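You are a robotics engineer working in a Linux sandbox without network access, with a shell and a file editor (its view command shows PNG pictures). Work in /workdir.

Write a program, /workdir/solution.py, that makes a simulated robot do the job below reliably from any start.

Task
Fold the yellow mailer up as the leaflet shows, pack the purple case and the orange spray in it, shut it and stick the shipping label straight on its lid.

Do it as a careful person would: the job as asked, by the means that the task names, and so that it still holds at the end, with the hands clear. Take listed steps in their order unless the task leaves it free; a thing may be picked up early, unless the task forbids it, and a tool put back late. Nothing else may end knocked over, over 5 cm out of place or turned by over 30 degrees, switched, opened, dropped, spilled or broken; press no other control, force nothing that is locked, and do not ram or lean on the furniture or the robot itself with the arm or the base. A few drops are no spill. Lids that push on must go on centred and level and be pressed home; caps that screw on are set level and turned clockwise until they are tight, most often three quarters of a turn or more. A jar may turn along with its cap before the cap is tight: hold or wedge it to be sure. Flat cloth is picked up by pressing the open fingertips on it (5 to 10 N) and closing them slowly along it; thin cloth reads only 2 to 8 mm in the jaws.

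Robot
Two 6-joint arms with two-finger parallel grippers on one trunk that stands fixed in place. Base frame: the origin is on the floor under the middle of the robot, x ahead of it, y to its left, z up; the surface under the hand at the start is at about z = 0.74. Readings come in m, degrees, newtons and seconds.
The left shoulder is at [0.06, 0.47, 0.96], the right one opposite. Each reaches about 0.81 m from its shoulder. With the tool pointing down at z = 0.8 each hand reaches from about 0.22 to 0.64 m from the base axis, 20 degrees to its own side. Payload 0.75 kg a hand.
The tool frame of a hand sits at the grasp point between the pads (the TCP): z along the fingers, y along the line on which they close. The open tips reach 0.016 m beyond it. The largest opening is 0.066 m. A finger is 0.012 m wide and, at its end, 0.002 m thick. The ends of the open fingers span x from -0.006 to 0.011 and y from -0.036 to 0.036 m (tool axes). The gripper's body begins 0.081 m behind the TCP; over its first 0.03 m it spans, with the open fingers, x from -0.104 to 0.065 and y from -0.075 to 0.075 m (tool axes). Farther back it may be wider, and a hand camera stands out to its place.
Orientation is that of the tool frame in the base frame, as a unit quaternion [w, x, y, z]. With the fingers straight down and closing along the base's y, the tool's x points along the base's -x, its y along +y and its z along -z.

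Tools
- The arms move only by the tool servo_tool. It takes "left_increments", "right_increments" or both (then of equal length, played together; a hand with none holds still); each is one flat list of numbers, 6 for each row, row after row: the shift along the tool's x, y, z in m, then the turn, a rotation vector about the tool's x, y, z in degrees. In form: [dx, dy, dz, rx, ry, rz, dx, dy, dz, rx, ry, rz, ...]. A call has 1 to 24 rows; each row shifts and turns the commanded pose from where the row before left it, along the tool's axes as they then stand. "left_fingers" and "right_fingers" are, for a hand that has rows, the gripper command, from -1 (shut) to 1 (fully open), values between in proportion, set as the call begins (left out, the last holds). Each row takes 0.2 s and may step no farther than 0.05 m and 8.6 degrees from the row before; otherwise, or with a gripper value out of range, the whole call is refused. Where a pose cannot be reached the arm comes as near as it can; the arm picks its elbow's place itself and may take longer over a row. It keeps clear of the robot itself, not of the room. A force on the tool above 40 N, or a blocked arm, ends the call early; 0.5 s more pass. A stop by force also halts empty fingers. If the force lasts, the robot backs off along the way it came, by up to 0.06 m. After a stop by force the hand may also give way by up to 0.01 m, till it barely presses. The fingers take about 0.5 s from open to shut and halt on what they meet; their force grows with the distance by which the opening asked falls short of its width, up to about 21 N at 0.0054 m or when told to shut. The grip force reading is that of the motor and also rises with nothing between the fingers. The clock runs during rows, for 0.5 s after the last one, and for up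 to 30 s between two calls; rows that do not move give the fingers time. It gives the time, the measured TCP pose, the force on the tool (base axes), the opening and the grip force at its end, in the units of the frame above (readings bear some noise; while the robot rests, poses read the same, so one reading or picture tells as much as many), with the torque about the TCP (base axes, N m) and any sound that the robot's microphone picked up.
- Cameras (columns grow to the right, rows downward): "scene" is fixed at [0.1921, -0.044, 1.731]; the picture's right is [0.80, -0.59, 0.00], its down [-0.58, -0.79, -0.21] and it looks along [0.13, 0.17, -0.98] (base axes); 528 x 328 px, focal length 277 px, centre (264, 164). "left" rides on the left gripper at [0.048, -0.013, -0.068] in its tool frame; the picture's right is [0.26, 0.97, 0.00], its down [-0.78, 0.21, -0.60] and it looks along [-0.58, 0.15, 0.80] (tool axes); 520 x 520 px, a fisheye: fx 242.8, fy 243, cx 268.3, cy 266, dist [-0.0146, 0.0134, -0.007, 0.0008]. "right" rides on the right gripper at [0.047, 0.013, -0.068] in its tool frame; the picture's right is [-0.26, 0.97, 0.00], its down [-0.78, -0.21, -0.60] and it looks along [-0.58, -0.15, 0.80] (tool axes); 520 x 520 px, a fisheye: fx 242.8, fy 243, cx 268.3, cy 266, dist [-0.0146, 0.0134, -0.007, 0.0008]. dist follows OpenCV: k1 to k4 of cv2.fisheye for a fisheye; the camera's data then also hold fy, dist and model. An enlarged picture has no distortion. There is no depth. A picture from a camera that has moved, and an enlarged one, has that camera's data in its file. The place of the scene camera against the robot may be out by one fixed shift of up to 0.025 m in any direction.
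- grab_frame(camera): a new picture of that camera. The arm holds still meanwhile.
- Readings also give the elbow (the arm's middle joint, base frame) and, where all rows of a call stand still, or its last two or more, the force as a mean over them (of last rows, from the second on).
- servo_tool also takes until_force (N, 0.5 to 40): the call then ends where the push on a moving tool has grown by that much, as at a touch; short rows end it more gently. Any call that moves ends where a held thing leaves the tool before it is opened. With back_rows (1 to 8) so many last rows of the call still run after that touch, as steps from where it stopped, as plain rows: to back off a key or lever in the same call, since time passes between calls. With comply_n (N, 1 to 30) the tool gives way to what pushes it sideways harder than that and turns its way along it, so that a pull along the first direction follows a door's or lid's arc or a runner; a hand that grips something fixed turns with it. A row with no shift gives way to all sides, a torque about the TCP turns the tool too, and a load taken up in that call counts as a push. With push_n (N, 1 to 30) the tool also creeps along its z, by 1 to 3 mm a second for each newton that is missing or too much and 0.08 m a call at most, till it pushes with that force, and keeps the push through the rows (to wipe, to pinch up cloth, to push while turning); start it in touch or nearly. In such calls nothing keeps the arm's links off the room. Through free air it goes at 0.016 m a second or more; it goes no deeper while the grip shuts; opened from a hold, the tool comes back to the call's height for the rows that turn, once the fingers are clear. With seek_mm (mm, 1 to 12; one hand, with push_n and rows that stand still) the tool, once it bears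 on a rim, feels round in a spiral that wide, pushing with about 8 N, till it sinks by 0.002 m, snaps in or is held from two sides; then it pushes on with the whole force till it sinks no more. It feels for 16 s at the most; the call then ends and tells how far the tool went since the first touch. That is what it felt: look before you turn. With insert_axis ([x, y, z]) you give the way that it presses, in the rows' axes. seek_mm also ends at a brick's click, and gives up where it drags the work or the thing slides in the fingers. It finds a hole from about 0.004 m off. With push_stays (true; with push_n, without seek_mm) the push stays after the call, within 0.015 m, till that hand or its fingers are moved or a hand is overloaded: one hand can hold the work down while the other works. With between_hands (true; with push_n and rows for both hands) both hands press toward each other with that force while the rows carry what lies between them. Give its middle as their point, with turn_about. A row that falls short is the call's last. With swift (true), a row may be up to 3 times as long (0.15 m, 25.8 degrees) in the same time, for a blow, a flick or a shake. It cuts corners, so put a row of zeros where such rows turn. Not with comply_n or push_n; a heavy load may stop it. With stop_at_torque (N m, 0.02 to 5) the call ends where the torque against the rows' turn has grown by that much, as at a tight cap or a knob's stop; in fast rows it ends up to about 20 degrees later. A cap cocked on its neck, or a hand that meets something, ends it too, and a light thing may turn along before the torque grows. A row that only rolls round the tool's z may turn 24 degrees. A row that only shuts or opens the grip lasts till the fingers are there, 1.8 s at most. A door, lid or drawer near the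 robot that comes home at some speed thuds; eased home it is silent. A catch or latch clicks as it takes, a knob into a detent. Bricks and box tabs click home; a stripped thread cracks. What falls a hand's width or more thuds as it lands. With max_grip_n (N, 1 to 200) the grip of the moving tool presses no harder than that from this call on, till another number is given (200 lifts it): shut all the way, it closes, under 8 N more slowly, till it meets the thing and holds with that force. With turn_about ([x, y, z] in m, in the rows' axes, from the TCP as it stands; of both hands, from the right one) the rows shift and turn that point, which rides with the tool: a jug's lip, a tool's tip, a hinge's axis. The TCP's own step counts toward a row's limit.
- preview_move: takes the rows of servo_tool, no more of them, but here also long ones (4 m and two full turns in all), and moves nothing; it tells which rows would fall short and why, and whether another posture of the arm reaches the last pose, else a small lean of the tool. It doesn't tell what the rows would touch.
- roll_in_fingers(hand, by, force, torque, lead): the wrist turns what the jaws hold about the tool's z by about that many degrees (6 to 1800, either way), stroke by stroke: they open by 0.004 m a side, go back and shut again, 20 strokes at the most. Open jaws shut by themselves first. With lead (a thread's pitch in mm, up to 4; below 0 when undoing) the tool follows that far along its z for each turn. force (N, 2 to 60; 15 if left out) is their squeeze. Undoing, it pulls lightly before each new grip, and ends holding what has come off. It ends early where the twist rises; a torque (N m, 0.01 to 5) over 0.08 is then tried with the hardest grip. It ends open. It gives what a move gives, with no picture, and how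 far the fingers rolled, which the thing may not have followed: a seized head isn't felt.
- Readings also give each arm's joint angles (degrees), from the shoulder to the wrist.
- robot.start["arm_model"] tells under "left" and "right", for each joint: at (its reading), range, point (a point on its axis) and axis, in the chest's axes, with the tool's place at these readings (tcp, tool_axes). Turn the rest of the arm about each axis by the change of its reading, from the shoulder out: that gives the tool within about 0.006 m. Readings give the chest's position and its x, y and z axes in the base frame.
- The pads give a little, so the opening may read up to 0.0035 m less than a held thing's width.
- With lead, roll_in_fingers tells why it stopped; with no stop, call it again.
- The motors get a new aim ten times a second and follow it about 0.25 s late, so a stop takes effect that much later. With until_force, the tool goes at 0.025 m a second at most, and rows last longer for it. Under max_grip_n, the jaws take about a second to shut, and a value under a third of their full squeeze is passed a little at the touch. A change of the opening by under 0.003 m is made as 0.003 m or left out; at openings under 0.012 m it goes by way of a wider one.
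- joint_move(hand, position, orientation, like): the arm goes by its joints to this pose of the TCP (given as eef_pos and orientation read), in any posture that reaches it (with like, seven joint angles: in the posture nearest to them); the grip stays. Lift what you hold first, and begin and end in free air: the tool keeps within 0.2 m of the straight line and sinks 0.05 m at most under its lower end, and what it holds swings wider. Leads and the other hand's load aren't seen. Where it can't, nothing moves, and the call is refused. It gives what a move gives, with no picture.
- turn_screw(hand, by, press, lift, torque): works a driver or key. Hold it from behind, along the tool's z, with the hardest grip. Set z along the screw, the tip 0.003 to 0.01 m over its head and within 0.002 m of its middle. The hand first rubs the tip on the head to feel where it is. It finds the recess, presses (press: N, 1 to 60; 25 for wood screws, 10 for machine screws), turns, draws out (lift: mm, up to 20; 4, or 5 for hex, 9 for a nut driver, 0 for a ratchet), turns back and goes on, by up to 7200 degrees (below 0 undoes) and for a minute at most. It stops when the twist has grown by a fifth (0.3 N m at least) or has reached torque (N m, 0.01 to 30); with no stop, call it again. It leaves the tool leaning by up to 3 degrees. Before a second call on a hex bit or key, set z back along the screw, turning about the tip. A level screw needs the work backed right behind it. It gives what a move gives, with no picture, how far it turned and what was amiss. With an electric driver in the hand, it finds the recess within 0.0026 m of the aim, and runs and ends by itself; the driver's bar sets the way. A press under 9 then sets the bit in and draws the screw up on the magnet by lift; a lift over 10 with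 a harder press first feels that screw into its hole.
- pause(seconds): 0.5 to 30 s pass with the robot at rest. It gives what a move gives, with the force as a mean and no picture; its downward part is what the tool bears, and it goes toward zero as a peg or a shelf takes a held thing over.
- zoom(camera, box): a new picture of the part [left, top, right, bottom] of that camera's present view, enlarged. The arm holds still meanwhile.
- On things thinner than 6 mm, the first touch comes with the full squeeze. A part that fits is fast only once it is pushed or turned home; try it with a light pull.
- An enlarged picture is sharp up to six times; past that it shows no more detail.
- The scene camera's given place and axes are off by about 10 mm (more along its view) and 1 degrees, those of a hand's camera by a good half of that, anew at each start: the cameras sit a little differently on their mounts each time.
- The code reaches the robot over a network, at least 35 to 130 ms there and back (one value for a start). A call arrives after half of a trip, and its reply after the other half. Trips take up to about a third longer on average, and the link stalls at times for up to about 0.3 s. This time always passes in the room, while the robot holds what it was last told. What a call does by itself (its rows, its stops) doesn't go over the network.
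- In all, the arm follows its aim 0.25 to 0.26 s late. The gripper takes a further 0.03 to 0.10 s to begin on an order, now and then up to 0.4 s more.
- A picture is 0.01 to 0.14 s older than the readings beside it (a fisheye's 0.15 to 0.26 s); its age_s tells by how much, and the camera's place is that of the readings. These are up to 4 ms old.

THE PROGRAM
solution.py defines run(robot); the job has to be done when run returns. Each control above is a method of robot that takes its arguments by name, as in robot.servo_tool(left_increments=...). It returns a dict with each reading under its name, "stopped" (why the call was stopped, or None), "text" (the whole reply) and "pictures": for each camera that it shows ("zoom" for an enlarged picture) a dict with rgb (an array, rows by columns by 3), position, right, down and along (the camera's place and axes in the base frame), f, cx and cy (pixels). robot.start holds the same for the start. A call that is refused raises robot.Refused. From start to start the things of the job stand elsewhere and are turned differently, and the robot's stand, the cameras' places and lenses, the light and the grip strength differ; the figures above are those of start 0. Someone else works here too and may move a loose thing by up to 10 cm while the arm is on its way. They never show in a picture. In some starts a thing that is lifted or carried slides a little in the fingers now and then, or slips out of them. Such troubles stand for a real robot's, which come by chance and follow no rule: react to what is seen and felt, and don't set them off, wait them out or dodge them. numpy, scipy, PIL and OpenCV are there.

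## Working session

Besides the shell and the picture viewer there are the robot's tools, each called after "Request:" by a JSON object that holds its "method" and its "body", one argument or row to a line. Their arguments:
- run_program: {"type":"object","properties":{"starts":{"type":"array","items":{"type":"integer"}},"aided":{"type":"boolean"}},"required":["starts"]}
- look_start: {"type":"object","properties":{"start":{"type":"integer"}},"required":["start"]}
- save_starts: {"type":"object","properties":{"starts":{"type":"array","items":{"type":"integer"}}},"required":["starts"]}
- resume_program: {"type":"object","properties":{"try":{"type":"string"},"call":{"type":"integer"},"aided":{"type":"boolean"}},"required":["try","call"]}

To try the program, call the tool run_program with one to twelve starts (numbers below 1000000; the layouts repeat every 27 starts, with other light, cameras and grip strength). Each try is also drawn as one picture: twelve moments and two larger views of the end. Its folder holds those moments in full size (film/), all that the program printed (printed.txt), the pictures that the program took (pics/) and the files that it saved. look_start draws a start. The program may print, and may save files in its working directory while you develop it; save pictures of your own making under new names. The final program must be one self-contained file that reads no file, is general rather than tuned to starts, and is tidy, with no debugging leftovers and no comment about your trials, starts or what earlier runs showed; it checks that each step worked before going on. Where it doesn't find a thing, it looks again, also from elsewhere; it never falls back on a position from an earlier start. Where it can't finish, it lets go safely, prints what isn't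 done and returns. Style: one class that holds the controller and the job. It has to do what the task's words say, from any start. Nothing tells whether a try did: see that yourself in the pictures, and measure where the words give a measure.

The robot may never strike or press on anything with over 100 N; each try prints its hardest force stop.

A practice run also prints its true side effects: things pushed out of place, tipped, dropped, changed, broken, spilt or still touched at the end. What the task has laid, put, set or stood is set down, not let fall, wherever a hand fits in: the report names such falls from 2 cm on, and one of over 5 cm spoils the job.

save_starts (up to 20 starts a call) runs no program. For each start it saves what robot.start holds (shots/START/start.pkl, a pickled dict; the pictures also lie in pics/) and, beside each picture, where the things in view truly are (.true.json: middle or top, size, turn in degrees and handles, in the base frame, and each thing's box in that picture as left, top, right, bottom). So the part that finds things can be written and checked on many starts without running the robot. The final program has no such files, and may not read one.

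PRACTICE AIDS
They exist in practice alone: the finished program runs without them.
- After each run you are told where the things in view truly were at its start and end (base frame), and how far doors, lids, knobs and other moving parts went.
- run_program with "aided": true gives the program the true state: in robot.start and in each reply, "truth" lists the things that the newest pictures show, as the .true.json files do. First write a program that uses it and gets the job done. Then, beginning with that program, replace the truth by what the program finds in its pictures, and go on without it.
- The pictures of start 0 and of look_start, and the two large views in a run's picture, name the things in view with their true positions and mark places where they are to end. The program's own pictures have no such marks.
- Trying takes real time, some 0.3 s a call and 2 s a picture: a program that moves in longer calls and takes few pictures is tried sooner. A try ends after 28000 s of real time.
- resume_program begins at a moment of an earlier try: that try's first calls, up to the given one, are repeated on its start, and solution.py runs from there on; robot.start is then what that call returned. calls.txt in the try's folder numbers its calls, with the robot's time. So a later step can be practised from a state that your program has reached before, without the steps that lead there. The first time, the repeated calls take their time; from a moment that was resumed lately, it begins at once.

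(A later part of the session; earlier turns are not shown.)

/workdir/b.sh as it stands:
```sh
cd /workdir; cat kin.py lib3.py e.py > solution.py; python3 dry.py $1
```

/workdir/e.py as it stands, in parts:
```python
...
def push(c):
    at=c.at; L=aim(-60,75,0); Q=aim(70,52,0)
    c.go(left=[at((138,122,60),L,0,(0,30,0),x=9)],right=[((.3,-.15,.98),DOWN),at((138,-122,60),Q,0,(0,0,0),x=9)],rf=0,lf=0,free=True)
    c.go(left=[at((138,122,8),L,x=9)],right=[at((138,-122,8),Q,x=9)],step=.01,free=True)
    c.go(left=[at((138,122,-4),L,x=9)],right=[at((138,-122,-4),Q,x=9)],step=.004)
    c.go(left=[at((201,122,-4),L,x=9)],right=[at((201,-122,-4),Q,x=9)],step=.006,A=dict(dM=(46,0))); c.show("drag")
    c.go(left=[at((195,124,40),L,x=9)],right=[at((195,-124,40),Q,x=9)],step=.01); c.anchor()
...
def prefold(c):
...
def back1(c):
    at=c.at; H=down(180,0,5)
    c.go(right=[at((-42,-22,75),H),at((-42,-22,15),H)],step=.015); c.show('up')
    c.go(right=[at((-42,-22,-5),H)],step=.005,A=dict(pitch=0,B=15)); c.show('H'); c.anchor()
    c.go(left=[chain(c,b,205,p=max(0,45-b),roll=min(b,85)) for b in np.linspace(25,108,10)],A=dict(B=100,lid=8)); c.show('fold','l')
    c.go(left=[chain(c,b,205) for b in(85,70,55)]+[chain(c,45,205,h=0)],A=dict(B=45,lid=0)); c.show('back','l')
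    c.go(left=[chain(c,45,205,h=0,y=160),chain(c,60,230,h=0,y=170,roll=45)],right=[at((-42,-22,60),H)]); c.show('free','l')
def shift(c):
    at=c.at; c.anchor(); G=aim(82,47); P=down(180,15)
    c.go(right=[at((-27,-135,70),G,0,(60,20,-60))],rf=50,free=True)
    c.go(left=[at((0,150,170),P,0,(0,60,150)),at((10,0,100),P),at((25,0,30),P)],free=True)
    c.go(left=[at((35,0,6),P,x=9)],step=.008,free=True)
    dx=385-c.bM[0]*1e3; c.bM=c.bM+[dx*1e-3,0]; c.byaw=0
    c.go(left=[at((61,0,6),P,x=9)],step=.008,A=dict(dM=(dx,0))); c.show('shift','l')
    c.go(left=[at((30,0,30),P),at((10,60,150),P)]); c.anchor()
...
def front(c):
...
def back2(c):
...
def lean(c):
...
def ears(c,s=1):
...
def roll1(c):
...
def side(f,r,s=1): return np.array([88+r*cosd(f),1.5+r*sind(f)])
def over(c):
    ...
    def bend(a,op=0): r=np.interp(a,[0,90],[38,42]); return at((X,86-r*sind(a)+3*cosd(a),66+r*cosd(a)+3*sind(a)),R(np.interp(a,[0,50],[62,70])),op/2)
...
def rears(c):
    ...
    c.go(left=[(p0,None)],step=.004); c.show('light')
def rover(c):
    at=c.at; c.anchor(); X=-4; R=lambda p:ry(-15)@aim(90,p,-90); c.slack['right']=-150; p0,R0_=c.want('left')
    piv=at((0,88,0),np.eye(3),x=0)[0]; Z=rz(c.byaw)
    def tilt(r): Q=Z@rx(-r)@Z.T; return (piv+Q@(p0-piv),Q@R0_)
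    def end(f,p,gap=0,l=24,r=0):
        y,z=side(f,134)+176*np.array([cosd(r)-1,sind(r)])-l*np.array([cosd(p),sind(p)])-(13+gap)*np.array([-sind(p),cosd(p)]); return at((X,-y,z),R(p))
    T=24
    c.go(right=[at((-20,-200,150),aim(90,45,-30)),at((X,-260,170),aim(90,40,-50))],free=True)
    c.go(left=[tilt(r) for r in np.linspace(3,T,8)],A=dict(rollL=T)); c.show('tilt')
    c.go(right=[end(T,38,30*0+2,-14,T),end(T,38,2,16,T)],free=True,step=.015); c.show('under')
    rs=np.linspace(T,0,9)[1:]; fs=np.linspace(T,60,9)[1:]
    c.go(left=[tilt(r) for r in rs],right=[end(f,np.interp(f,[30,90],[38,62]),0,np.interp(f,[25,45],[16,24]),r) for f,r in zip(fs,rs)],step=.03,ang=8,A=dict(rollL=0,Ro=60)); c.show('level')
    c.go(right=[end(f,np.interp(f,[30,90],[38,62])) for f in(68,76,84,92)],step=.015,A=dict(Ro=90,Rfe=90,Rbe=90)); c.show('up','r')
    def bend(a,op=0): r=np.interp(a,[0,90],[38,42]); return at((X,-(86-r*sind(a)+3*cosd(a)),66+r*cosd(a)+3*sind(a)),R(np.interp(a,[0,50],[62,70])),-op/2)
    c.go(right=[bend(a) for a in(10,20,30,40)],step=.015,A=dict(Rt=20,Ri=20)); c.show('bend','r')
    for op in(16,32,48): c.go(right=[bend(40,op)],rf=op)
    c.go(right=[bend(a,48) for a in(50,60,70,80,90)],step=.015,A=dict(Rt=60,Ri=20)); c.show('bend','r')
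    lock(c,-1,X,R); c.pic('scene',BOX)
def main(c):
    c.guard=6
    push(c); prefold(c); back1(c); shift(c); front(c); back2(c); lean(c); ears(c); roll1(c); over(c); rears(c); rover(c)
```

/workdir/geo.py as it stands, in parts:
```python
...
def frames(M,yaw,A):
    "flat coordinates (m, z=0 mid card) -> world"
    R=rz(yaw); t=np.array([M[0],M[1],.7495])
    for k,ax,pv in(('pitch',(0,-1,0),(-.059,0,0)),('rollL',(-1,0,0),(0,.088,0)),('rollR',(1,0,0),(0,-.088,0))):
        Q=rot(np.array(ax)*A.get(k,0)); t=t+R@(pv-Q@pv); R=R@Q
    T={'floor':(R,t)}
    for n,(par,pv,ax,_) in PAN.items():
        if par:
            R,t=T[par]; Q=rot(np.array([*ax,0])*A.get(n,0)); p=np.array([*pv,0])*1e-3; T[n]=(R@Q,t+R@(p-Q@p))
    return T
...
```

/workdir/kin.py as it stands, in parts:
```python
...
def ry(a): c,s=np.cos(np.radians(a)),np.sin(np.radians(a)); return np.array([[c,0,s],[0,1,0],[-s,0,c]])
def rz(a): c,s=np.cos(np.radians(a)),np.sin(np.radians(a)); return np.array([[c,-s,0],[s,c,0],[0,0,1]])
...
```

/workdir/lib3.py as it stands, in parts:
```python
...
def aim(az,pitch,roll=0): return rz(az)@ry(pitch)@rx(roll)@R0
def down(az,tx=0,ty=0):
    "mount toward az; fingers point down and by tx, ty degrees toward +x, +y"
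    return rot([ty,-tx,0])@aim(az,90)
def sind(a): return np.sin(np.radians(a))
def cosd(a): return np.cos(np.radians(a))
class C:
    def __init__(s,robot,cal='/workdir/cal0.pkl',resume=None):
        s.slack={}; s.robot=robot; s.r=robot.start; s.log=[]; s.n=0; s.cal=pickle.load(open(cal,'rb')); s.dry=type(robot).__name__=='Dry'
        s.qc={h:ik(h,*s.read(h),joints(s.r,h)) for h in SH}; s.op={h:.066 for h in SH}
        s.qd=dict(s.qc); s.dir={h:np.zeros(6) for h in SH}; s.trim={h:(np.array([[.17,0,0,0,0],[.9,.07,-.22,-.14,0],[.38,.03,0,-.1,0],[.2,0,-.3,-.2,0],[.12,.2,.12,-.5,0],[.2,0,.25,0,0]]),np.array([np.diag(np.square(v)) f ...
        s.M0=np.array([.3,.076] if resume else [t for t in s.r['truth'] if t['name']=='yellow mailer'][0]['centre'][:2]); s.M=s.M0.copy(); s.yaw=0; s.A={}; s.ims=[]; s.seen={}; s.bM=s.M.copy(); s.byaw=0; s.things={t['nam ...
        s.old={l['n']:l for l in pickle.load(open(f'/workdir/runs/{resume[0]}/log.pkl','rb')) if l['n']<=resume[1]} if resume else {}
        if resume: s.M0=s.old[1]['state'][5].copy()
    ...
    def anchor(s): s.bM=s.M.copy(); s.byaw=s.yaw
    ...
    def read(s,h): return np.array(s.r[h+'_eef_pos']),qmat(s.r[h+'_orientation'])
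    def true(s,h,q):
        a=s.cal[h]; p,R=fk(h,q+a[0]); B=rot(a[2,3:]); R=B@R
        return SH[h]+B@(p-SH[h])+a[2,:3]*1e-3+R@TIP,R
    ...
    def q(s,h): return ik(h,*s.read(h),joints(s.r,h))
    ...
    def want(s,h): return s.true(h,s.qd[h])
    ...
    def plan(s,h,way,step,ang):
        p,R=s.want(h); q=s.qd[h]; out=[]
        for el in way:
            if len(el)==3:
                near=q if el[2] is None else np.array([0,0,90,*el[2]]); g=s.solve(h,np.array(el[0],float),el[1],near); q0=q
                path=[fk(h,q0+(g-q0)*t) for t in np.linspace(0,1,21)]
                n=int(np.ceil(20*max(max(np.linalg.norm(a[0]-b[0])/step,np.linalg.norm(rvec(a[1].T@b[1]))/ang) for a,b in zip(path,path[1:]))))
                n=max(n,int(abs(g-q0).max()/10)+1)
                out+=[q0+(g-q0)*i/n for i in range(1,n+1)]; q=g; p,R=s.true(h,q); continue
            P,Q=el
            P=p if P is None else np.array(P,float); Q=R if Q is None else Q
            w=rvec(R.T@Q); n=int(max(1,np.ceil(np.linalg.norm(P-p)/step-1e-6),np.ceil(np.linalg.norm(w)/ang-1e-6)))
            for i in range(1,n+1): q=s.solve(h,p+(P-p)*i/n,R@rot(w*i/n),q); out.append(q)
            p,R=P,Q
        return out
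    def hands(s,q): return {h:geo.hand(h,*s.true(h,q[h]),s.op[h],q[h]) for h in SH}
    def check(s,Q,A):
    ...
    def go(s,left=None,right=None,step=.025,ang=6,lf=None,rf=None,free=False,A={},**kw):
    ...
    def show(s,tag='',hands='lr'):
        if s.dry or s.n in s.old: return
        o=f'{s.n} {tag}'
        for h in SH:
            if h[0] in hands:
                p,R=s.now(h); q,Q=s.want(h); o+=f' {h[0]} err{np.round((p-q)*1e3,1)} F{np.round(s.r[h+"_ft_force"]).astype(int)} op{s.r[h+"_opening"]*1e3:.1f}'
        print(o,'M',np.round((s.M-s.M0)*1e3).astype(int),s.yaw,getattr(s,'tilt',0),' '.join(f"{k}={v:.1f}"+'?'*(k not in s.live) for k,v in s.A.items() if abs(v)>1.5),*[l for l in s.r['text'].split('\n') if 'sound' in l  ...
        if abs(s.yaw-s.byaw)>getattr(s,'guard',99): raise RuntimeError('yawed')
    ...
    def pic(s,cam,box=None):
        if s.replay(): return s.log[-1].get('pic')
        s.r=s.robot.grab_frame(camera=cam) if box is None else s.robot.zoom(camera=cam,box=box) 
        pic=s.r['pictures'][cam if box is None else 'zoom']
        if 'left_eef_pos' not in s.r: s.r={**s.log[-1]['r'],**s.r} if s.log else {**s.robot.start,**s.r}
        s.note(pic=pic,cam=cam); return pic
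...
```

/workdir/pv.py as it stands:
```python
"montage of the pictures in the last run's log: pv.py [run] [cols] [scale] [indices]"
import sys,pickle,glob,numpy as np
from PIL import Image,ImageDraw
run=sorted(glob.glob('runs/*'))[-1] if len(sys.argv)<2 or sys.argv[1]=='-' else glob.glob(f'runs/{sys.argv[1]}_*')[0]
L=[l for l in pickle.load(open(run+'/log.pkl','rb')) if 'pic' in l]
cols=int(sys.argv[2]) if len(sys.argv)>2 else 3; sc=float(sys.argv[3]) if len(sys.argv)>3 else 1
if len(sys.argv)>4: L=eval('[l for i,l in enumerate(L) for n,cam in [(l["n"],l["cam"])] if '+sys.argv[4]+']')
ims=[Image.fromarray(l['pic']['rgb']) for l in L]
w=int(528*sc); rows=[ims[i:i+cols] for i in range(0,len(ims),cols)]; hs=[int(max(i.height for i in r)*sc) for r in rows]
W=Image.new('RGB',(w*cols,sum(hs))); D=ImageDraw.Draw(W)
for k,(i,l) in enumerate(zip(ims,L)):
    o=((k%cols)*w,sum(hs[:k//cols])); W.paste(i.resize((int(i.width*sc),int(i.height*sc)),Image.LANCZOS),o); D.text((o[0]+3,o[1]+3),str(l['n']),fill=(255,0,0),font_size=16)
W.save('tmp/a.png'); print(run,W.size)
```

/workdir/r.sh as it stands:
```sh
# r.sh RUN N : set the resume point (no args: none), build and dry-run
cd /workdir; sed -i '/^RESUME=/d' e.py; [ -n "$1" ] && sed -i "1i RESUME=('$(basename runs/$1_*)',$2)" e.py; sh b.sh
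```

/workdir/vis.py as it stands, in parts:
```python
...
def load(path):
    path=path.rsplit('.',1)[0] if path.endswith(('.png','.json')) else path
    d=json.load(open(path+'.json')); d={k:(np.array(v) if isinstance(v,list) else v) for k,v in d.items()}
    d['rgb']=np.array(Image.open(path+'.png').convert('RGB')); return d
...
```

View /workdir/runs/053_start0/film.png

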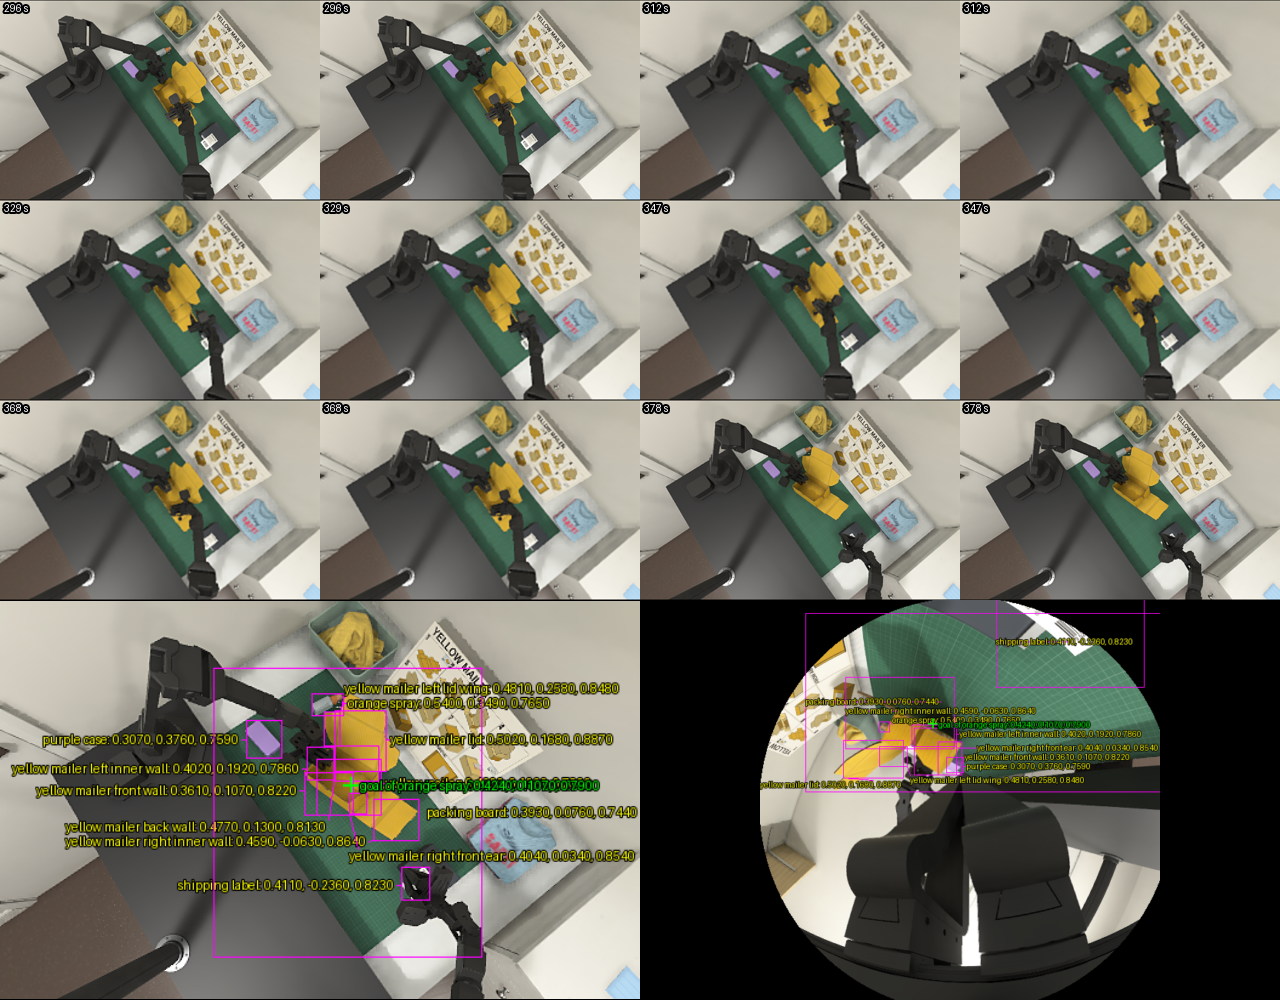

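```bash
cd /workdir
python3 - <<'E'
s=open('geo.py').read()
s=s.replace("t=np.array([M[0],M[1],.7495])","t=np.array([M[0],M[1],.7495+A.get('lift',0)*1e-3])")
open('geo.py','w').write(s)
s=open('e.py').read()
a=s.index("def rover(c):"); b=s.index("    def bend(a,op=0): r=np.interp(a,[0,90],[38,42]); return at((X,-(86")
s=s[:a]+'''def rover(c):
    at=c.at; X=-4; R=lambda p:ry(-15)@aim(90,p,-90); c.slack['right']=-150; p0,R0_=c.want('left'); c.anchor()
    home=np.array([.39,.09]); Z=rz(-c.byaw); dM=(home-c.bM)*1e3; p1=np.r_[home,0]+Z@(p0-np.r_[c.bM,0]); R1=Z@R0_; c.bM=home; c.byaw=0
    def end(f,p,gap=0,l=24,h=0):
        y,z=side(f,134)-l*np.array([cosd(p),sind(p)])-(13+gap)*np.array([-sind(p),cosd(p)]); return at((X,-y,z+h),R(p))
    T=130; up=lambda h:(p1+[0,0,h*1e-3],R1)
    c.go(right=[at((-20,-200,170),aim(90,45,-30)),at((X,-290,190),aim(90,40,-50))],free=True)
    c.go(left=[(p0+[0,0,.1],None),up(T)],A=dict(lift=T,dM=dM),free=True); c.show('lift')
    c.go(right=[end(0,34,6,-20,T),end(0,34,6,18,T)],free=True,step=.015); c.show('under')
    fs=np.linspace(0,60,10)[1:]; hs=np.linspace(T,0,10)[1:]
    c.go(left=[up(h) for h in hs],right=[end(f,np.interp(f,[20,90],[34,62]),0,np.interp(f,[0,30],[18,24]),h) for f,h in zip(fs,hs)],step=.03,ang=8,A=dict(lift=0,Ro=60)); c.show('level')
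    c.go(right=[end(f,np.interp(f,[20,90],[34,62])) for f in(68,76,84,92)],step=.015,A=dict(Ro=90,Rfe=90,Rbe=90)); c.show('up','r')
'''+s[b:]
open('e.py','w').write(s)
E
sh r.sh 053 143 | cut -c1-200
```

```text
   touch Lbe -38(95,140) -6(104,137) 28(99,139) 50(99,139) 86(78,119) 122(78,120) 144(77,124)
   touch Rbe -22(104,137) -10(104,137) 26(104,139) 50(77,125) 86(78,118) 122(77,118) 144(77,126)
   touch Rfe -8(98,140) 4(93,139) 26(86,140) 50(77,124) 88(77,119) 124(77,123) 144(77,130)
144 J {'r': [17, 7, 117, 62, 58, -158]} | l.f/Lfe=-1 l.f/Lbe=2 l.f/Lo=-1 l.f/Lt=-0 l.f/Li=-1
145 J {'l': [-42, 19, 94, -3, 66, 138]} | l.f/Lbe=-1
146 J {'r': [28, 22, 124, 101, 44, -170]} | 
147 J {'l': [-42, 32, 101, -3, 46, 138], 'r': [43, 24, 110, 71, 23, -170]} | l.f/floor=-1 l.f/Lbe=2 l.cam/Lo=0 l.cam/Lt=1 l.cam/Li=0 l.rail/Lfe=0 l.rail/Lo=1 l.rail/Lt=-1 l.rail/Li=0 l.cam/Lbe=0 l.bod
148 J {'r': [53, 30, 89, 12, 32, -137]} | 
149 J {'r': [56, 36, 78, 1, 41, -125]} | 
150 J {'r': [56, 36, 80, 2, 40, -126]} | 
151 J {'r': [55, 35, 82, 2, 39, -127]} | 
152 J {'r': [55, 34, 84, 2, 38, -128]} | 
153 J {'r': [56, 40, 79, 0, 38, -124]} | r.f/Ro=-1 r.f/Rt=3 r.f/Rfe=6 r.f/Rbe=5
154 J {'r': [60, 49, 65, -11, 56, -113]} | l.rail/r rail=-1
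155 J {'r': [60, 51, 62, -13, 59, -112]} | 
156 J {'r': [60, 51, 62, -13, 59, -112]} | r.f/Rfe=3 r.f/Rbe=3 r.f/Ro=-0
157 J {'r': [60, 51, 62, -13, 59, -112]} | 
158 J {'r': [60, 54, 59, -15, 64, -111]} | 
159 J {'r': [60, 54, 59, -15, 64, -111]} | r.f/Rfe=3 r.f/Rbe=3 r.f/Ro=-0 r.f/Rt=4
160 J {'r': [60, 54, 59, -15, 64, -111]} | 
161 J {'r': [60, 54, 58, -15, 65, -111]} | 
162 J {'r': [60, 54, 58, -15, 65, -111]} | r.f/Rfe=-1 r.f/Rbe=-0 r.f/Ro=-1 r.f/Rt=-1
163 J {'r': [58, 47, 73, -11, 48, -114]} | 
164 J {'r': [61, 56, 55, -16, 69, -110]} | l.rail/r rail=-4
165 J {'r': [60, 52, 63, -14, 61, -111]} | 
```

```bash
cd /workdir; python3 - <<'E'
s=open('lib3.py').read()
s=s.replace("        p,R=s.want(h); q=s.qd[h]; out=[]\n","        p,R=s.want(h); q=s.qd[h]; out=[]\n        if s.slack.get(h) and abs(q[5])>169.9 and h in s.nom: R=s.nom[h]\n")
s=s.replace("            p,R=P,Q\n        return out","            p,R=P,Q\n        s.nom[h]=R; return out")
s=s.replace("s.slack={};","s.slack={}; s.nom={};")
open('lib3.py','w').write(s)
E
sh r.sh 053 143 | cut -c1-200 | sed -n 4,9p
```

```text
144 J {'r': [17, 7, 117, 62, 58, -158]} | l.f/Lfe=-1 l.f/Lbe=2 l.f/Lo=-1 l.f/Lt=-0 l.f/Li=-1
145 J {'l': [-42, 19, 94, -3, 66, 138]} | l.f/Lbe=-1
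146 J {'r': [28, 22, 124, 101, 44, -170]} | 
147 J {'l': [-42, 32, 101, -3, 46, 138], 'r': [43, 24, 110, 71, 23, -170]} | r.f/Ri=-1
148 J {'r': [53, 30, 89, 12, 32, -137]} | 
149 J {'r': [56, 36, 78, 1, 41, -125]} | 
```

Request:
{"method": "resume_program", "body": {
  "try": "053_start0",
  "call": 143,
  "aided": true
}}

```text
start 0: the program ran to its end; ended at 417 s after 26 calls; force stops 0; side effects: order box right side is still touched; order box right inner is still touched; order box left side is still touched; order box left inner is still touched; picture: runs/054_start0/film.png
truly, at the start (base frame, m): yellow mailer middle [0.3, 0.076, 0.749], turned -90.0 degrees; purple case middle [0.306, 0.376, 0.759], turned -174.0 degrees; yellow mailer inside top [0.304, 0.076, 0.751], turned -90.0 degrees; orange spray middle [0.539, 0.348, 0.765], turned -96.0 degrees; shipping label middle [0.41, -0.236, 0.823], turned -90.0 degrees; yellow mailer right back ear middle [0.389, -0.035, 0.749], turned to 0.0 degrees (shut 90.0, open 0.0); yellow mailer right outer wall middle [0.3, -0.044, 0.749], turned to 0.0 degrees (shut 90.0, open 0.0); yellow mailer right wall top middle [0.3, -0.079, 0.749], turned to -0.0 degrees (shut 90.0, open 0.0); yellow mailer right inner wall middle [0.3, -0.113, 0.749], turned to -0.0 degrees (shut 90.0, open 0.0); yellow mailer back wall middle [0.391, 0.076, 0.749], turned to -0.0 degrees (shut 90.0, open 0.0); packing board middle [0.392, 0.076, 0.744], turned -90.0 degrees; yellow mailer right lid wing middle [0.48, -0.024, 0.749], turned to 0.0 degrees (shut 90.0, open 0.0); yellow mailer right front ear middle [0.211, -0.035, 0.749], turned to -0.0 degrees (shut 90.0, open 0.0); yellow mailer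 lid middle [0.479, 0.076, 0.749], turned to 0.0 degrees (shut 90.0, open 0.0); yellow mailer front wall middle [0.21, 0.076, 0.749], turned to 0.0 degrees (shut 90.0, open 0.0); label feeder middle [0.453, -0.236, 0.785], turned -90.0 degrees
truly, at the end (base frame, m): yellow mailer middle [0.386, 0.089, 0.749], turned -89.0 degrees; purple case middle [0.307, 0.376, 0.759], turned -174.0 degrees; yellow mailer inside top [0.39, 0.089, 0.751], turned -89.0 degrees; orange spray middle [0.54, 0.349, 0.765], turned -96.0 degrees; shipping label middle [0.411, -0.236, 0.823], turned -90.0 degrees; yellow mailer right inner wall middle [0.387, 0.007, 0.783], turned to 100.7 degrees (shut 90.0, open 0.0); yellow mailer right outer wall middle [0.387, 0.001, 0.781], turned to 89.7 degrees (shut 90.0, open 0.0); yellow mailer left outer wall middle [0.384, 0.178, 0.781], turned to 89.8 degrees (shut 90.0, open 0.0); yellow mailer left inner wall middle [0.384, 0.171, 0.783], turned to 99.6 degrees (shut 90.0, open 0.0); yellow mailer left front ear middle [0.351, 0.174, 0.78], turned to 89.5 degrees (shut 90.0, open 0.0); yellow mailer right front ear middle [0.353, 0.004, 0.78], turned to 89.5 degrees (shut 90.0, open 0.0); yellow mailer right wall top middle [0.387, 0.004, 0.813], turned to 79.6 degrees (shut 90.0, open 0.0); yellow mailer left wall top middle [0.384, 0.174, 0.813], turned to 80.8 degrees (shut 90.0, open 0.0); yellow mailer left back ear middle [0.417, 0.175, 0.78], turned to 89.5 degrees (shut 90.0, open 0.0); packing board middle [0.393, 0.076, 0.744], turned -90.0 degrees; yellow mailer front wall middle [0.326, 0.088, 0.781], turned to 88.6 degrees (shut 90.0, open 0.0)
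truly, parts that move: yellow mailer right back ear turns from 90 (shut) to 0 (open) degrees: 0 at the start, -19.8 to 143.3 on the way, 89.5 at the end; yellow mailer right outer wall turns from 90 (shut) to 0 (open) degrees: 0 at the start, 0 to 90.4 on the way, 89.7 at the end; yellow mailer right wall top turns from 90 (shut) to 0 (open) degrees: -0 at the start, -0 to 99.7 on the way, 79.6 at the end; yellow mailer right inner wall turns from 90 (shut) to 0 (open) degrees: -0 at the start, -0 to 108.4 on the way, 100.7 at the end; yellow mailer back wall turns from 90 (shut) to 0 (open) degrees: -0 at the start, -0 to 91.2 on the way, 89.9 at the end; yellow mailer right lid wing turns from 90 (shut) to 0 (open) degrees: 0 at the start, -1.5 to 0 on the way, -1.5 at the end; yellow mailer right front ear turns from 90 (shut) to 0 (open) degrees: -0 at the start, -9.1 to 144.5 on the way, 89.5 at the end; yellow mailer lid turns from 90 (shut) to 0 (open) degrees: 0 at the start, -26.7 to 0 on the way, -26.7 at the end
Rfe=85.4? Lfe=89.6 Ri=8.8
148 up r err[ 3.4 -1.5  1.2] F[ -8 -13   0] op0.0 M [86 14] 0.0 0 Lbe=89.6 Rbe=84.8? lid=-26.7? B=90.0 Ro=87.2 Rt=6.8 Lo=90.1 Lt=80.6 Li=99.8 F=88.2 Rfe=89.3 Lfe=89.6 Ri=6.0
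149 bend r err[ 5.2 -2.   1.9] F[ -9 -16   2] op0.0 M [86 14] 0.0 0 Lbe=89.6 Rbe=90.0 lid=-26.7? B=90.0 Ro=90.4 Rt=22.4 Lo=90.0 Lt=80.6 Li=99.8 F=88.3 Rfe=90.0 Lfe=89.6 Ri=13.0
153 bend r err[5.9 0.9 7.3] F[ -8 -13   5] op48.5 M [86 14] 0.0 0 Lbe=89.6 Rbe=90.0 lid=-26.7? B=90.0 Ro=90.4 Rt=64.4 Lo=89.9 Lt=80.7 Li=99.7 F=88.3 Rfe=90.0 Lfe=89.6 Ri=13.1
154 down r err[5.3 2.  6.1] F[ -9 -16   5] op47.9 M [86 14] 0.0 0 Lbe=89.6 Rbe=89.9 lid=-26.7? B=90.0 Ro=90.3 Rt=99.6 Lo=89.9 Lt=80.7 Li=99.7 F=88.3 Rfe=89.9 Lfe=89.6 Ri=23.3
156 STOP l err[2.9 2.1 1.1] F[-5  2  0] op8.3 r err[5.  0.4 4.5] F[-5 -7  0] op33.0 M [88 15] 0.0 0 Lbe=89.6 Rbe=89.8 lid=-26.7? B=90.0 Ro=90.2 Rt=98.8 Lo=90.0 Lt=80.7 Li=99.7 F=88.3 Rfe=89.8 Lfe=89.6 Ri=48.6
STOP stopped in row 1 (right hand): the held thing left the tool; the commanded pose is now the measured one
158 close r err[4.8 0.8 4.9] F[-5 -7  0] op36.0 M [87 14] 0.0 0 Lbe=89.6 Rbe=89.6 lid=-26.7? B=90.0 Ro=89.9 Rt=98.5 Lo=89.9 Lt=80.7 Li=99.7 F=88.3 Rfe=89.6 Lfe=89.6 Ri=45.5
161 close r err[3.9 1.2 4.7] F[3 6 6] op23.8 M [87 14] 0.0 0 Lbe=89.5 Rbe=89.5 lid=-26.7? B=90.0 Ro=89.1 Rt=98.2 Lo=89.8 Lt=80.7 Li=99.6 F=88.3 Rfe=89.5 Lfe=89.5 Ri=62.7
163 close r err[4.  3.9 8.6] F[ -7 -11   5] op22.1 M [87 14] 0.0 0 Lbe=89.5 Rbe=89.5 lid=-26.7? B=90.0 Ro=89.1 Rt=95.6 Lo=89.8 Lt=80.7 Li=99.6 F=88.3 Rfe=89.5 Lfe=89.5 Ri=66.3
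164 rock r err[ 5.9 -2.8  9.3] F[5 8 2] op12.5 M [88 15] 1.0 0 Lbe=89.6 Rbe=89.5 lid=-26.7? B=90.0 Ro=89.5 Rt=71.1 Lo=90.0 Lt=80.7 Li=99.6 F=88.3 Rfe=89.5 Lfe=89.6 Ri=103.3
165 rock r err[ 6.6 -0.3  8.5] F[-10 -19   5] op8.9 M [88 15] 1.0 0 Lbe=89.6 Rbe=89.8 lid=-26.7? B=90.0 Ro=90.3 Rt=71.9 Lo=90.0 Lt=80.7 Li=99.6 F=88.3 Rfe=89.9 Lfe=89.6 Ri=108.2
166 rock r err[3.8 1.2 7.6] F[11 19 -3] op10.6 M [86 14] 1.0 0 Lbe=89.6 Rbe=89.6 lid=-26.7? B=90.0 Ro=89.8 Rt=71.1 Lo=89.8 Lt=80.7 Li=99.6 F=88.3 Rfe=89.6 Lfe=89.6 Ri=108.4
167 rock r err[ 4.1 -1.3  6.7] F[-12 -22   6] op8.9 M [86 13] 1.0 0 Lbe=89.5 Rbe=90.0 lid=-26.7? B=90.0 Ro=90.4 Rt=79.6 Lo=89.8 Lt=80.8 Li=99.6 F=88.3 Rfe=90.0 Lfe=89.5 Ri=100.7 heard: click, click
168 locked l err[-0.2  0.6  0.8] F[1 1 4] op8.3 r err[ 4.1 -0.4  6.4] F[ 9 18 -2] op8.6 M [86 13] 1.0 0 Lbe=89.5 Rbe=89.5 lid=-26.7? B=90.0 Ro=89.7 Rt=79.6 Lo=89.8 Lt=80.8 Li=99.6 F=88.9 Rfe=89.5 Lfe=89.5 Ri=100.7
```

```bash
cd /workdir
python3 - <<'E'
import json,glob
for n in range(27):
    T={}
    for f in sorted(glob.glob(f'shots/{n}/pics/*.true.json')):
        for t in json.load(open(f))['things']: T[t['name']]=t
    o=[n]
    for k in('yellow mailer','purple case','orange spray','shipping label'):
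        t=T.get(k)
        o.append(None if t is None else (t['centre'][:2],t['yaw'])+((t['size'],) if n<2 and k!='yellow mailer' else ()))
    print(*o)
print(T['purple case'],T['orange spray'],T['shipping label'],T['yellow mailer inside'])
E
```

```text
0 ([0.3, 0.076], -90.0) ([0.306, 0.376], -174.0, [0.056, 0.112, 0.022]) ([0.539, 0.348], -96.0, [0.049, 0.102, 0.034]) ([0.41, -0.236], -90.0, [0.05, 0.08, 0.0])
1 ([0.3, 0.076], -90.0) ([0.345, 0.369], 180.0, [0.056, 0.112, 0.022]) ([0.531, 0.421], 62.0, [0.049, 0.102, 0.034]) ([0.41, -0.236], -90.0, [0.05, 0.08, 0.0])
2 ([0.3, 0.076], -90.0) ([0.307, 0.372], -17.0) ([0.541, 0.451], -10.0) ([0.41, -0.236], -90.0)
3 ([0.3, 0.126], -90.0) ([0.412, 0.466], -26.0) ([0.546, 0.51], -14.0) ([0.41, -0.186], -90.0)
4 ([0.3, 0.076], -90.0) ([0.411, 0.387], 146.0) ([0.527, 0.39], -176.0) ([0.41, -0.236], -90.0)
5 ([0.3, 0.126], -90.0) ([0.414, 0.505], 116.0) ([0.539, 0.398], -96.0) ([0.41, -0.186], -90.0)
6 ([0.3, 0.126], -90.0) ([0.486, 0.502], 137.0) ([0.539, 0.399], -96.0) ([0.41, -0.186], -90.0)
7 ([0.3, 0.076], -90.0) ([0.36, 0.369], 19.0) ([0.539, 0.348], -96.0) ([0.41, -0.236], -90.0)
8 ([0.3, 0.176], -90.0) ([0.331, 0.505], 106.0) ([0.537, 0.471], 31.0) ([0.41, -0.136], -90.0)
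9 ([0.3, 0.076], -90.0) ([0.351, 0.37], 83.0) ([0.539, 0.348], -96.0) ([0.41, -0.236], -90.0)
10 ([0.35, 0.126], -90.0) ([0.416, 0.429], 64.0) ([0.572, 0.485], 80.0) ([0.46, -0.186], -90.0)
11 ([0.3, 0.126], -90.0) ([0.316, 0.395], -76.0) ([0.539, 0.398], -96.0) ([0.41, -0.186], -90.0)
12 ([0.3, 0.076], -90.0) ([0.326, 0.393], 115.0) ([0.539, 0.349], -96.0) ([0.41, -0.236], -90.0)
13 ([0.25, 0.076], -90.0) ([0.445, 0.456], -8.0) ([0.489, 0.348], -96.0) ([0.36, -0.236], -90.0)
14 ([0.3, 0.076], -90.0) ([0.374, 0.408], 171.0) ([0.539, 0.349], -96.0) ([0.41, -0.236], -90.0)
15 ([0.3, 0.076], -90.0) ([0.395, 0.433], -93.0) ([0.539, 0.449], 26.0) ([0.41, -0.236], -90.0)
16 ([0.3, 0.076], -90.0) ([0.408, 0.438], -70.0) ([0.537, 0.373], 25.0) ([0.41, -0.236], -90.0)
17 ([0.3, 0.126], -90.0) ([0.386, 0.447], -78.0) ([0.539, 0.399], -96.0) ([0.41, -0.186], -90.0)
18 ([0.3, 0.076], -90.0) ([0.467, 0.449], 133.0) ([0.539, 0.348], -96.0) ([0.41, -0.236], -90.0)
19 ([0.3, 0.076], -90.0) ([0.363, 0.372], -87.0) ([0.539, 0.348], -96.0) ([0.41, -0.236], -90.0)
20 ([0.3, 0.076], -90.0) ([0.403, 0.45], -135.0) ([0.539, 0.349], -96.0) ([0.41, -0.236], -90.0)
21 ([0.25, 0.176], -90.0) ([0.341, 0.502], -169.0) ([0.489, 0.449], -96.0) ([0.36, -0.136], -90.0)
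22 ([0.297, 0.087], -90.0) ([0.444, 0.285], 88.0) ([0.519, 0.436], 104.0) ([0.406, -0.226], -90.0)
23 ([0.249, 0.081], -90.0) ([0.438, 0.457], 78.0) ([0.489, 0.353], -96.0) ([0.359, -0.232], -90.0)
24 ([0.25, 0.126], -90.0) ([0.359, 0.489], 33.0) ([0.489, 0.398], -96.0) ([0.36, -0.186], -90.0)
25 ([0.35, 0.126], -90.0) ([0.366, 0.393], -88.0) ([0.589, 0.398], -96.0) ([0.46, -0.186], -90.0)
26 ([0.3, 0.076], -90.0) ([0.375, 0.376], -166.0) ([0.539, 0.348], -96.0) ([0.41, -0.236], -90.0)
{'name': 'purple case', 'centre': [0.375, 0.376, 0.759], 'size': [0.056, 0.112, 0.022], 'yaw': -166.0, 'tilt': 0, 'foot_top_z': [0.748, 0.77]} {'name': 'orange spray', 'centre': [0.539, 0.348, 0.765], 'size': [0.049, 0.102, 0.034], 'yaw': -96.0, 'tilt': 0, 'foot_top_z': [0.748, 0.782], 'box': [258, 163, 277, 171]} {'name': 'shipping label', 'centre': [0.41, -0.236, 0.823], 'size': [0.05, 0.08, 0.0], 'yaw': -90.0, 'tilt': 0, 'foot_top_z': [0.822, 0.824], 'box': [279, 220, 301, 231]} {'name': 'yellow mailer inside', 'top': [0.304, 0.076, 0.751], 'size': [0.132, 0.091], 'yaw': -90.0}
```

```bash
cd /workdir; python3 - <<'E'
s=open('e.py').read()
a=s.index("def main(c):")
s=s[:a]+'''def letgo(c):
    stay=[(None,None)]; c.go(left=stay,right=stay,lf=28,rf=28); c.anchor(); c.slack={}
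    (p,R),(P,Q)=c.want('left'),c.want('right')
    c.go(left=[(p-R[:,2]*.09,None)],right=[(P-Q[:,2]*.07,None),c.at((-20,-170,170),aim(90,60,-50)),c.at((-40,-230,170),aim(80,45,0))],free=True); c.show('free')
def pack(c):
    for name,z,base in(('purple case',6,3),('orange spray',11,25)):
        c.anchor(); t=c.things[name]; x,y=t['centre'][:2]; arm=np.degrees(np.arctan2(y-.47,x-.06))
        az=(t['yaw']+90-arm-150+90)%180-90+arm+150 if 0 else (t['yaw']+90-arm+90)%180-90+arm
        R=down(az); W=lambda h,*k:(np.array([x,y,.748+h*1e-3])-R@[.0035,0,0],R,*k)
        c.go(left=[W(150,(0,70,0)),W(70)],lf=66,free=True); c.pic('left')
        c.go(left=[W(z+15),W(z)],step=.012,free=True); c.show('at','l')
        c.go(left=[(None,None)]*2,lf=0); c.show('grip','l'); c.things.pop(name)
        Q=down(-90)
        c.go(left=[W(60),W(130),(*c.at((-2,0,120),Q),None),c.at((-2,0,85),Q)],step=.03,free=True); c.show('over','l'); c.pic('left')
        c.go(left=[c.at((-2,0,base+z+12),Q)],step=.015,free=True); c.go(left=[c.at((-2,0,base+z-1),Q)],step=.004); c.show('set','l')
        c.go(left=[(None,None)]*2,lf=t['size'][0]*1e3+7); c.go(left=[c.at((-2,0,130),Q)],step=.015,free=True); c.show('up','l'); c.pic('left')
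def main(c):
    c.guard=6
    push(c); prefold(c); back1(c); shift(c); front(c); back2(c); lean(c); ears(c); roll1(c); over(c); rears(c); rover(c); letgo(c); pack(c)
'''
s=s.replace("az=(t['yaw']+90-arm-150+90)%180-90+arm+150 if 0 else ","az=")
open('e.py','w').write(s)
E
tail -3 runs/054_start0/calls.txt | cut -c1-150; sh r.sh 054 169 | cut -c1-200 | grep -v touch
```

```text
167 415.7 s servo_tool
168 416.9 s servo_tool
169 417.0 s zoom
170 J {'l': [-42, 32, 101, -3, 46, 138], 'r': [60, 52, 63, -14, 61, -111]} | l.rail/r rail=5
171 J {'l': [-42, 22, 97, -3, 60, 138], 'r': [33, 5, 122, 63, 38, -93]} | 
172 J {'l': [-20, 1, 138, -3, 41, 63]} | 
174 J {'l': [-20, 13, 140, -3, 26, 63]} | l.f/case=5
175 J {'l': [-20, 13, 140, -3, 26, 63]} | l.f/case=-10
176 J {'l': [-49, 36, 78, -3, 66, 39]} | 
178 J {'l': [-49, 42, 80, -2, 57, 39]} | l.rail/lid=5
179 J {'l': [-49, 43, 80, -2, 56, 39]} | l.rail/lid=-1 l.f/floor=5
180 J {'l': [-49, 43, 80, -2, 56, 39]} | l.f/B=4 l.f/lid=4 l.f/F=2
181 J {'l': [-49, 33, 74, -3, 72, 39]} | 
183 J {'l': [-13, 36, 80, -3, 63, -8]} | l.f/lid=-1 l.f/tuck=-1 l.f/Lw=-1
185 J {'l': [-13, 42, 82, -3, 55, -8]} | 
186 J {'l': [-13, 42, 82, -3, 55, -8]} | l.f/spray=-17
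187 J {'l': [-49, 36, 78, -3, 66, 39]} | l.f/Lw=-1 l.f/lid=6 l.f/tuck=6 l.rail/tuck=2
189 J {'l': [-49, 39, 80, -2, 61, 39]} | 
190 J {'l': [-49, 41, 80, -2, 59, 39]} | 
191 J {'l': [-49, 41, 80, -2, 59, 39]} | 
192 J {'l': [-49, 33, 74, -3, 72, 39]} | 
```

```bash
cd /workdir; python3 - <<'E'
s=open('e.py').read()
s=s.replace("c.go(left=[W(150,(0,70,0)),W(70)],lf=66,free=True)","Q=down(-90); via=c.at((-10,190,150),Q,0,(0,60,40)); c.go(left=[via,W(150,(0,70,0)),W(70)],lf=66,free=True)")
s=s.replace("        Q=down(-90)\n","")
s=s.replace("c.go(left=[W(60),W(130),(*c.at((-2,0,120),Q),None),c.at((-2,0,85),Q)]","c.go(left=[W(60),W(130),via,c.at((-2,0,120),Q),c.at((-2,0,85),Q)]")
open('e.py','w').write(s)
E
sh r.sh 054 169 | cut -c1-200 | grep -v touch | grep -v '[0-9]\]} | $'
```

```text
170 J {'l': [-42, 32, 101, -3, 46, 138], 'r': [60, 52, 63, -14, 61, -111]} | l.rail/r rail=5
175 J {'l': [-20, 13, 140, -3, 26, 63]} | l.f/case=5
176 J {'l': [-20, 13, 140, -3, 26, 63]} | l.f/case=-10
179 J {'l': [-49, 42, 80, -2, 57, 39]} | l.rail/lid=5
180 J {'l': [-49, 43, 80, -2, 56, 39]} | l.rail/lid=-1 l.f/floor=5
181 J {'l': [-49, 43, 80, -2, 56, 39]} | l.f/B=4 l.f/lid=4 l.f/F=2
188 J {'l': [-13, 42, 82, -3, 55, -8]} | l.f/spray=-17
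```

Request:
{"method": "resume_program", "body": {
  "try": "054_start0",
  "call": 169,
  "aided": true
}}

```text
start 0: the program ran to its end; ended at 470 s after 27 calls; force stops 0; side effects: none; picture: runs/055_start0/film.png
truly, at the start (base frame, m): yellow mailer middle [0.3, 0.076, 0.749], turned -90.0 degrees; purple case middle [0.306, 0.376, 0.759], turned -174.0 degrees; yellow mailer inside top [0.304, 0.076, 0.751], turned -90.0 degrees; orange spray middle [0.539, 0.348, 0.765], turned -96.0 degrees; shipping label middle [0.41, -0.236, 0.823], turned -90.0 degrees; yellow mailer right back ear middle [0.389, -0.035, 0.749], turned to 0.0 degrees (shut 90.0, open 0.0); yellow mailer right outer wall middle [0.3, -0.044, 0.749], turned to 0.0 degrees (shut 90.0, open 0.0); yellow mailer right wall top middle [0.3, -0.079, 0.749], turned to -0.0 degrees (shut 90.0, open 0.0); yellow mailer right inner wall middle [0.3, -0.113, 0.749], turned to -0.0 degrees (shut 90.0, open 0.0); yellow mailer back wall middle [0.391, 0.076, 0.749], turned to -0.0 degrees (shut 90.0, open 0.0); packing board middle [0.392, 0.076, 0.744], turned -90.0 degrees; yellow mailer right lid wing middle [0.48, -0.024, 0.749], turned to 0.0 degrees (shut 90.0, open 0.0); yellow mailer right front ear middle [0.211, -0.035, 0.749], turned to -0.0 degrees (shut 90.0, open 0.0); yellow mailer lid middle [0.479, 0.076, 0.749], turned to 0.0 degrees (shut 90.0, open 0.0); yellow mailer front wall middle [0.21, 0.076, 0.749], turned to 0.0 degrees (shut 90.0, open 0.0); label feeder middle [0.453, -0.236, 0.785], turned -90.0 degrees
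truly, at the end (base frame, m): yellow mailer middle [0.383, 0.089, 0.749], turned -89.0 degrees; purple case middle [0.381, 0.091, 0.762], turned -179.0 degrees; orange spray middle [0.373, 0.088, 0.79], turned 178.0 degrees; shipping label middle [0.411, -0.236, 0.823], turned -90.0 degrees; yellow mailer lid middle [0.467, 0.091, 0.864], turned to -25.9 degrees (shut 90.0, open 0.0); yellow mailer right wall top middle [0.384, 0.004, 0.813], turned to 79.8 degrees (shut 90.0, open 0.0); yellow mailer left wall top middle [0.382, 0.175, 0.813], turned to 81.1 degrees (shut 90.0, open 0.0); yellow mailer front wall middle [0.323, 0.088, 0.781], turned to 89.2 degrees (shut 90.0, open 0.0); yellow mailer back wall middle [0.442, 0.09, 0.781], turned to 89.9 degrees (shut 90.0, open 0.0); yellow mailer right inner wall middle [0.384, 0.008, 0.783], turned to 99.5 degrees (shut 90.0, open 0.0); yellow mailer right lid wing middle [0.47, -0.01, 0.865], turned to -1.4 degrees (shut 90.0, open 0.0); yellow mailer tuck flap middle [0.504, 0.091, 0.941], turned to 1.0 degrees (shut 90.0, open 0.0); yellow mailer right outer wall middle [0.384, 0.001, 0.781], turned to 89.6 degrees (shut 90.0, open 0.0); yellow mailer left inner wall middle [0.382, 0.171, 0.783], turned to 98.2 degrees (shut 90.0, open 0.0); yellow mailer left lid wing middle [0.466, 0.191, 0.865], turned to -0.1 degrees (shut 90.0, open 0.0); yellow mailer right front ear middle [0.351, 0.004, 0.78], turned to 89.5 degrees (shut 90.0, open 0.0)
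truly, parts that move: yellow mailer right back ear turns from 90 (shut) to 0 (open) degrees: 0 at the start, 0 to 90 on the way, 89.5 at the end; yellow mailer right outer wall turns from 90 (shut) to 0 (open) degrees: 0 at the start, 0 to 90.4 on the way, 89.6 at the end; yellow mailer right wall top turns from 90 (shut) to 0 (open) degrees: -0 at the start, -0 to 99.7 on the way, 79.8 at the end; yellow mailer right inner wall turns from 90 (shut) to 0 (open) degrees: -0 at the start, -0 to 109.1 on the way, 99.5 at the end; yellow mailer back wall turns from 90 (shut) to 0 (open) degrees: -0 at the start, -0 to 89.9 on the way, 89.9 at the end; yellow mailer right lid wing turns from 90 (shut) to 0 (open) degrees: 0 at the start, -1.5 to 0 on the way, -1.4 at the end; yellow mailer right front ear turns from 90 (shut) to 0 (open) degrees: -0 at the start, -0 to 90 on the way, 89.5 at the end; yellow mailer lid turns from 90 (shut) to 0 (open) degrees: 0 at the start, -26.7 to 0 on the way, -25.9 at the end
171 free l err[-1.7 -2.2 11.2] F[ 0  1 -6] op27.4 r err[ 1.1 -1.5  2.4] F[10  7 -2] op27.4 M [85 13] 1.0 0 Lbe=89.5 Rbe=89.5? lid=-26.0 B=89.9 Ro=89.6? Rt=79.7 Lo=89.6 Lt=81.0 Li=98.2 F=89.0 Rfe=89.5? Lfe=89.5? Ri=99.5?
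175 at l err[-0.4 -2.6  4. ] F[3 0 5] op65.3 M [85 13] 1.0 0 Lbe=89.5? Rbe=89.5 lid=-26.0? B=90.0 Ro=89.6 Rt=79.7 Lo=89.6 Lt=81.0 Li=98.2 F=88.9 Rfe=89.5 Lfe=89.5? Ri=99.5
176 grip l err[-1.4 -2.6  3. ] F[-1  0  7] op55.1 M [85 13] 1.0 0 Lbe=89.5? Rbe=89.5 lid=-26.0? B=90.0 Ro=89.6 Rt=79.7 Lo=89.6 Lt=81.0 Li=98.2 F=88.9 Rfe=89.5 Lfe=89.5? Ri=99.5
177 over l err[ 0.1 -0.8  7.4] F[ 3 -2  5] op55.1 M [85 13] 1.0 0 Lbe=89.5? Rbe=89.5 lid=-26.0 B=89.9 Ro=89.6 Rt=79.7 Lo=89.6? Lt=81.0 Li=98.2 F=89.2 Rfe=89.5 Lfe=89.5? Ri=99.5
180 set l err[ 0.  -1.   4.5] F[-1  2  4] op55.1 M [85 13] 1.0 0 Lbe=89.5? Rbe=89.5 lid=-26.0? B=89.9 Ro=89.6 Rt=79.7 Lo=89.6 Lt=81.0? Li=98.2 F=89.2 Rfe=89.5 Lfe=89.5 Ri=99.5
182 up l err[-1.6 -1.5  3.6] F[ 0  0 -6] op63.0 M [83 13] 1.0 0 Lbe=89.5? Rbe=89.5? lid=-25.9 B=89.9 Ro=89.6 Rt=79.8 Lo=89.6? Lt=81.1 Li=98.2 F=89.1 Rfe=89.5? Lfe=89.5? Ri=99.5
187 at l err[ 0.2 -1.4  2.6] F[0 1 4] op66.0 M [83 13] 1.0 0 Lbe=89.5? Rbe=89.5 lid=-25.9? B=90.0 Ro=89.6 Rt=79.8 Lo=89.6 Lt=81.1? Li=98.2? F=88.9 Rfe=89.5 Lfe=89.5? Ri=99.5
188 grip l err[ 0.3 -1.1  2.2] F[-7  2  5] op33.7 M [83 13] 1.0 0 Lbe=89.5? Rbe=89.5 lid=-25.9? B=90.0 Ro=89.6 Rt=79.8 Lo=89.6 Lt=81.1? Li=98.2? F=89.4 Rfe=89.5 Lfe=89.5? Ri=99.5
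190 over l err[ 0.2 -0.5  4.6] F[ 2 -1  4] op33.7 M [83 13] 1.0 0 Lbe=89.5? Rbe=89.5 lid=-25.9 B=89.9 Ro=89.6 Rt=79.8 Lo=89.6? Lt=81.1 Li=98.2 F=89.2 Rfe=89.5 Lfe=89.5? Ri=99.5
193 set l err[-0.4 -1.2  2.9] F[ 0 -1  5] op33.7 M [83 13] 1.0 0 Lbe=89.5? Rbe=89.5 lid=-25.9? B=89.9 Ro=89.6 Rt=79.8 Lo=89.6 Lt=81.1 Li=98.2 F=89.2 Rfe=89.5 Lfe=89.5? Ri=99.5
195 up l err[-3.3 -1.1 -0.5] F[ 0  3 -7] op55.8 M [83 13] 1.0 0 Lbe=89.5? Rbe=89.5? lid=-25.9 B=89.9 Ro=89.6 Rt=79.8 Lo=89.6? Lt=81.1 Li=98.2 F=89.2 Rfe=89.5? Lfe=89.5? Ri=99.5
```

```bash
cd /workdir; python3 pv.py - 3 0.8 "n>170"
```

```text
runs/055_start0 (1266, 832)
```

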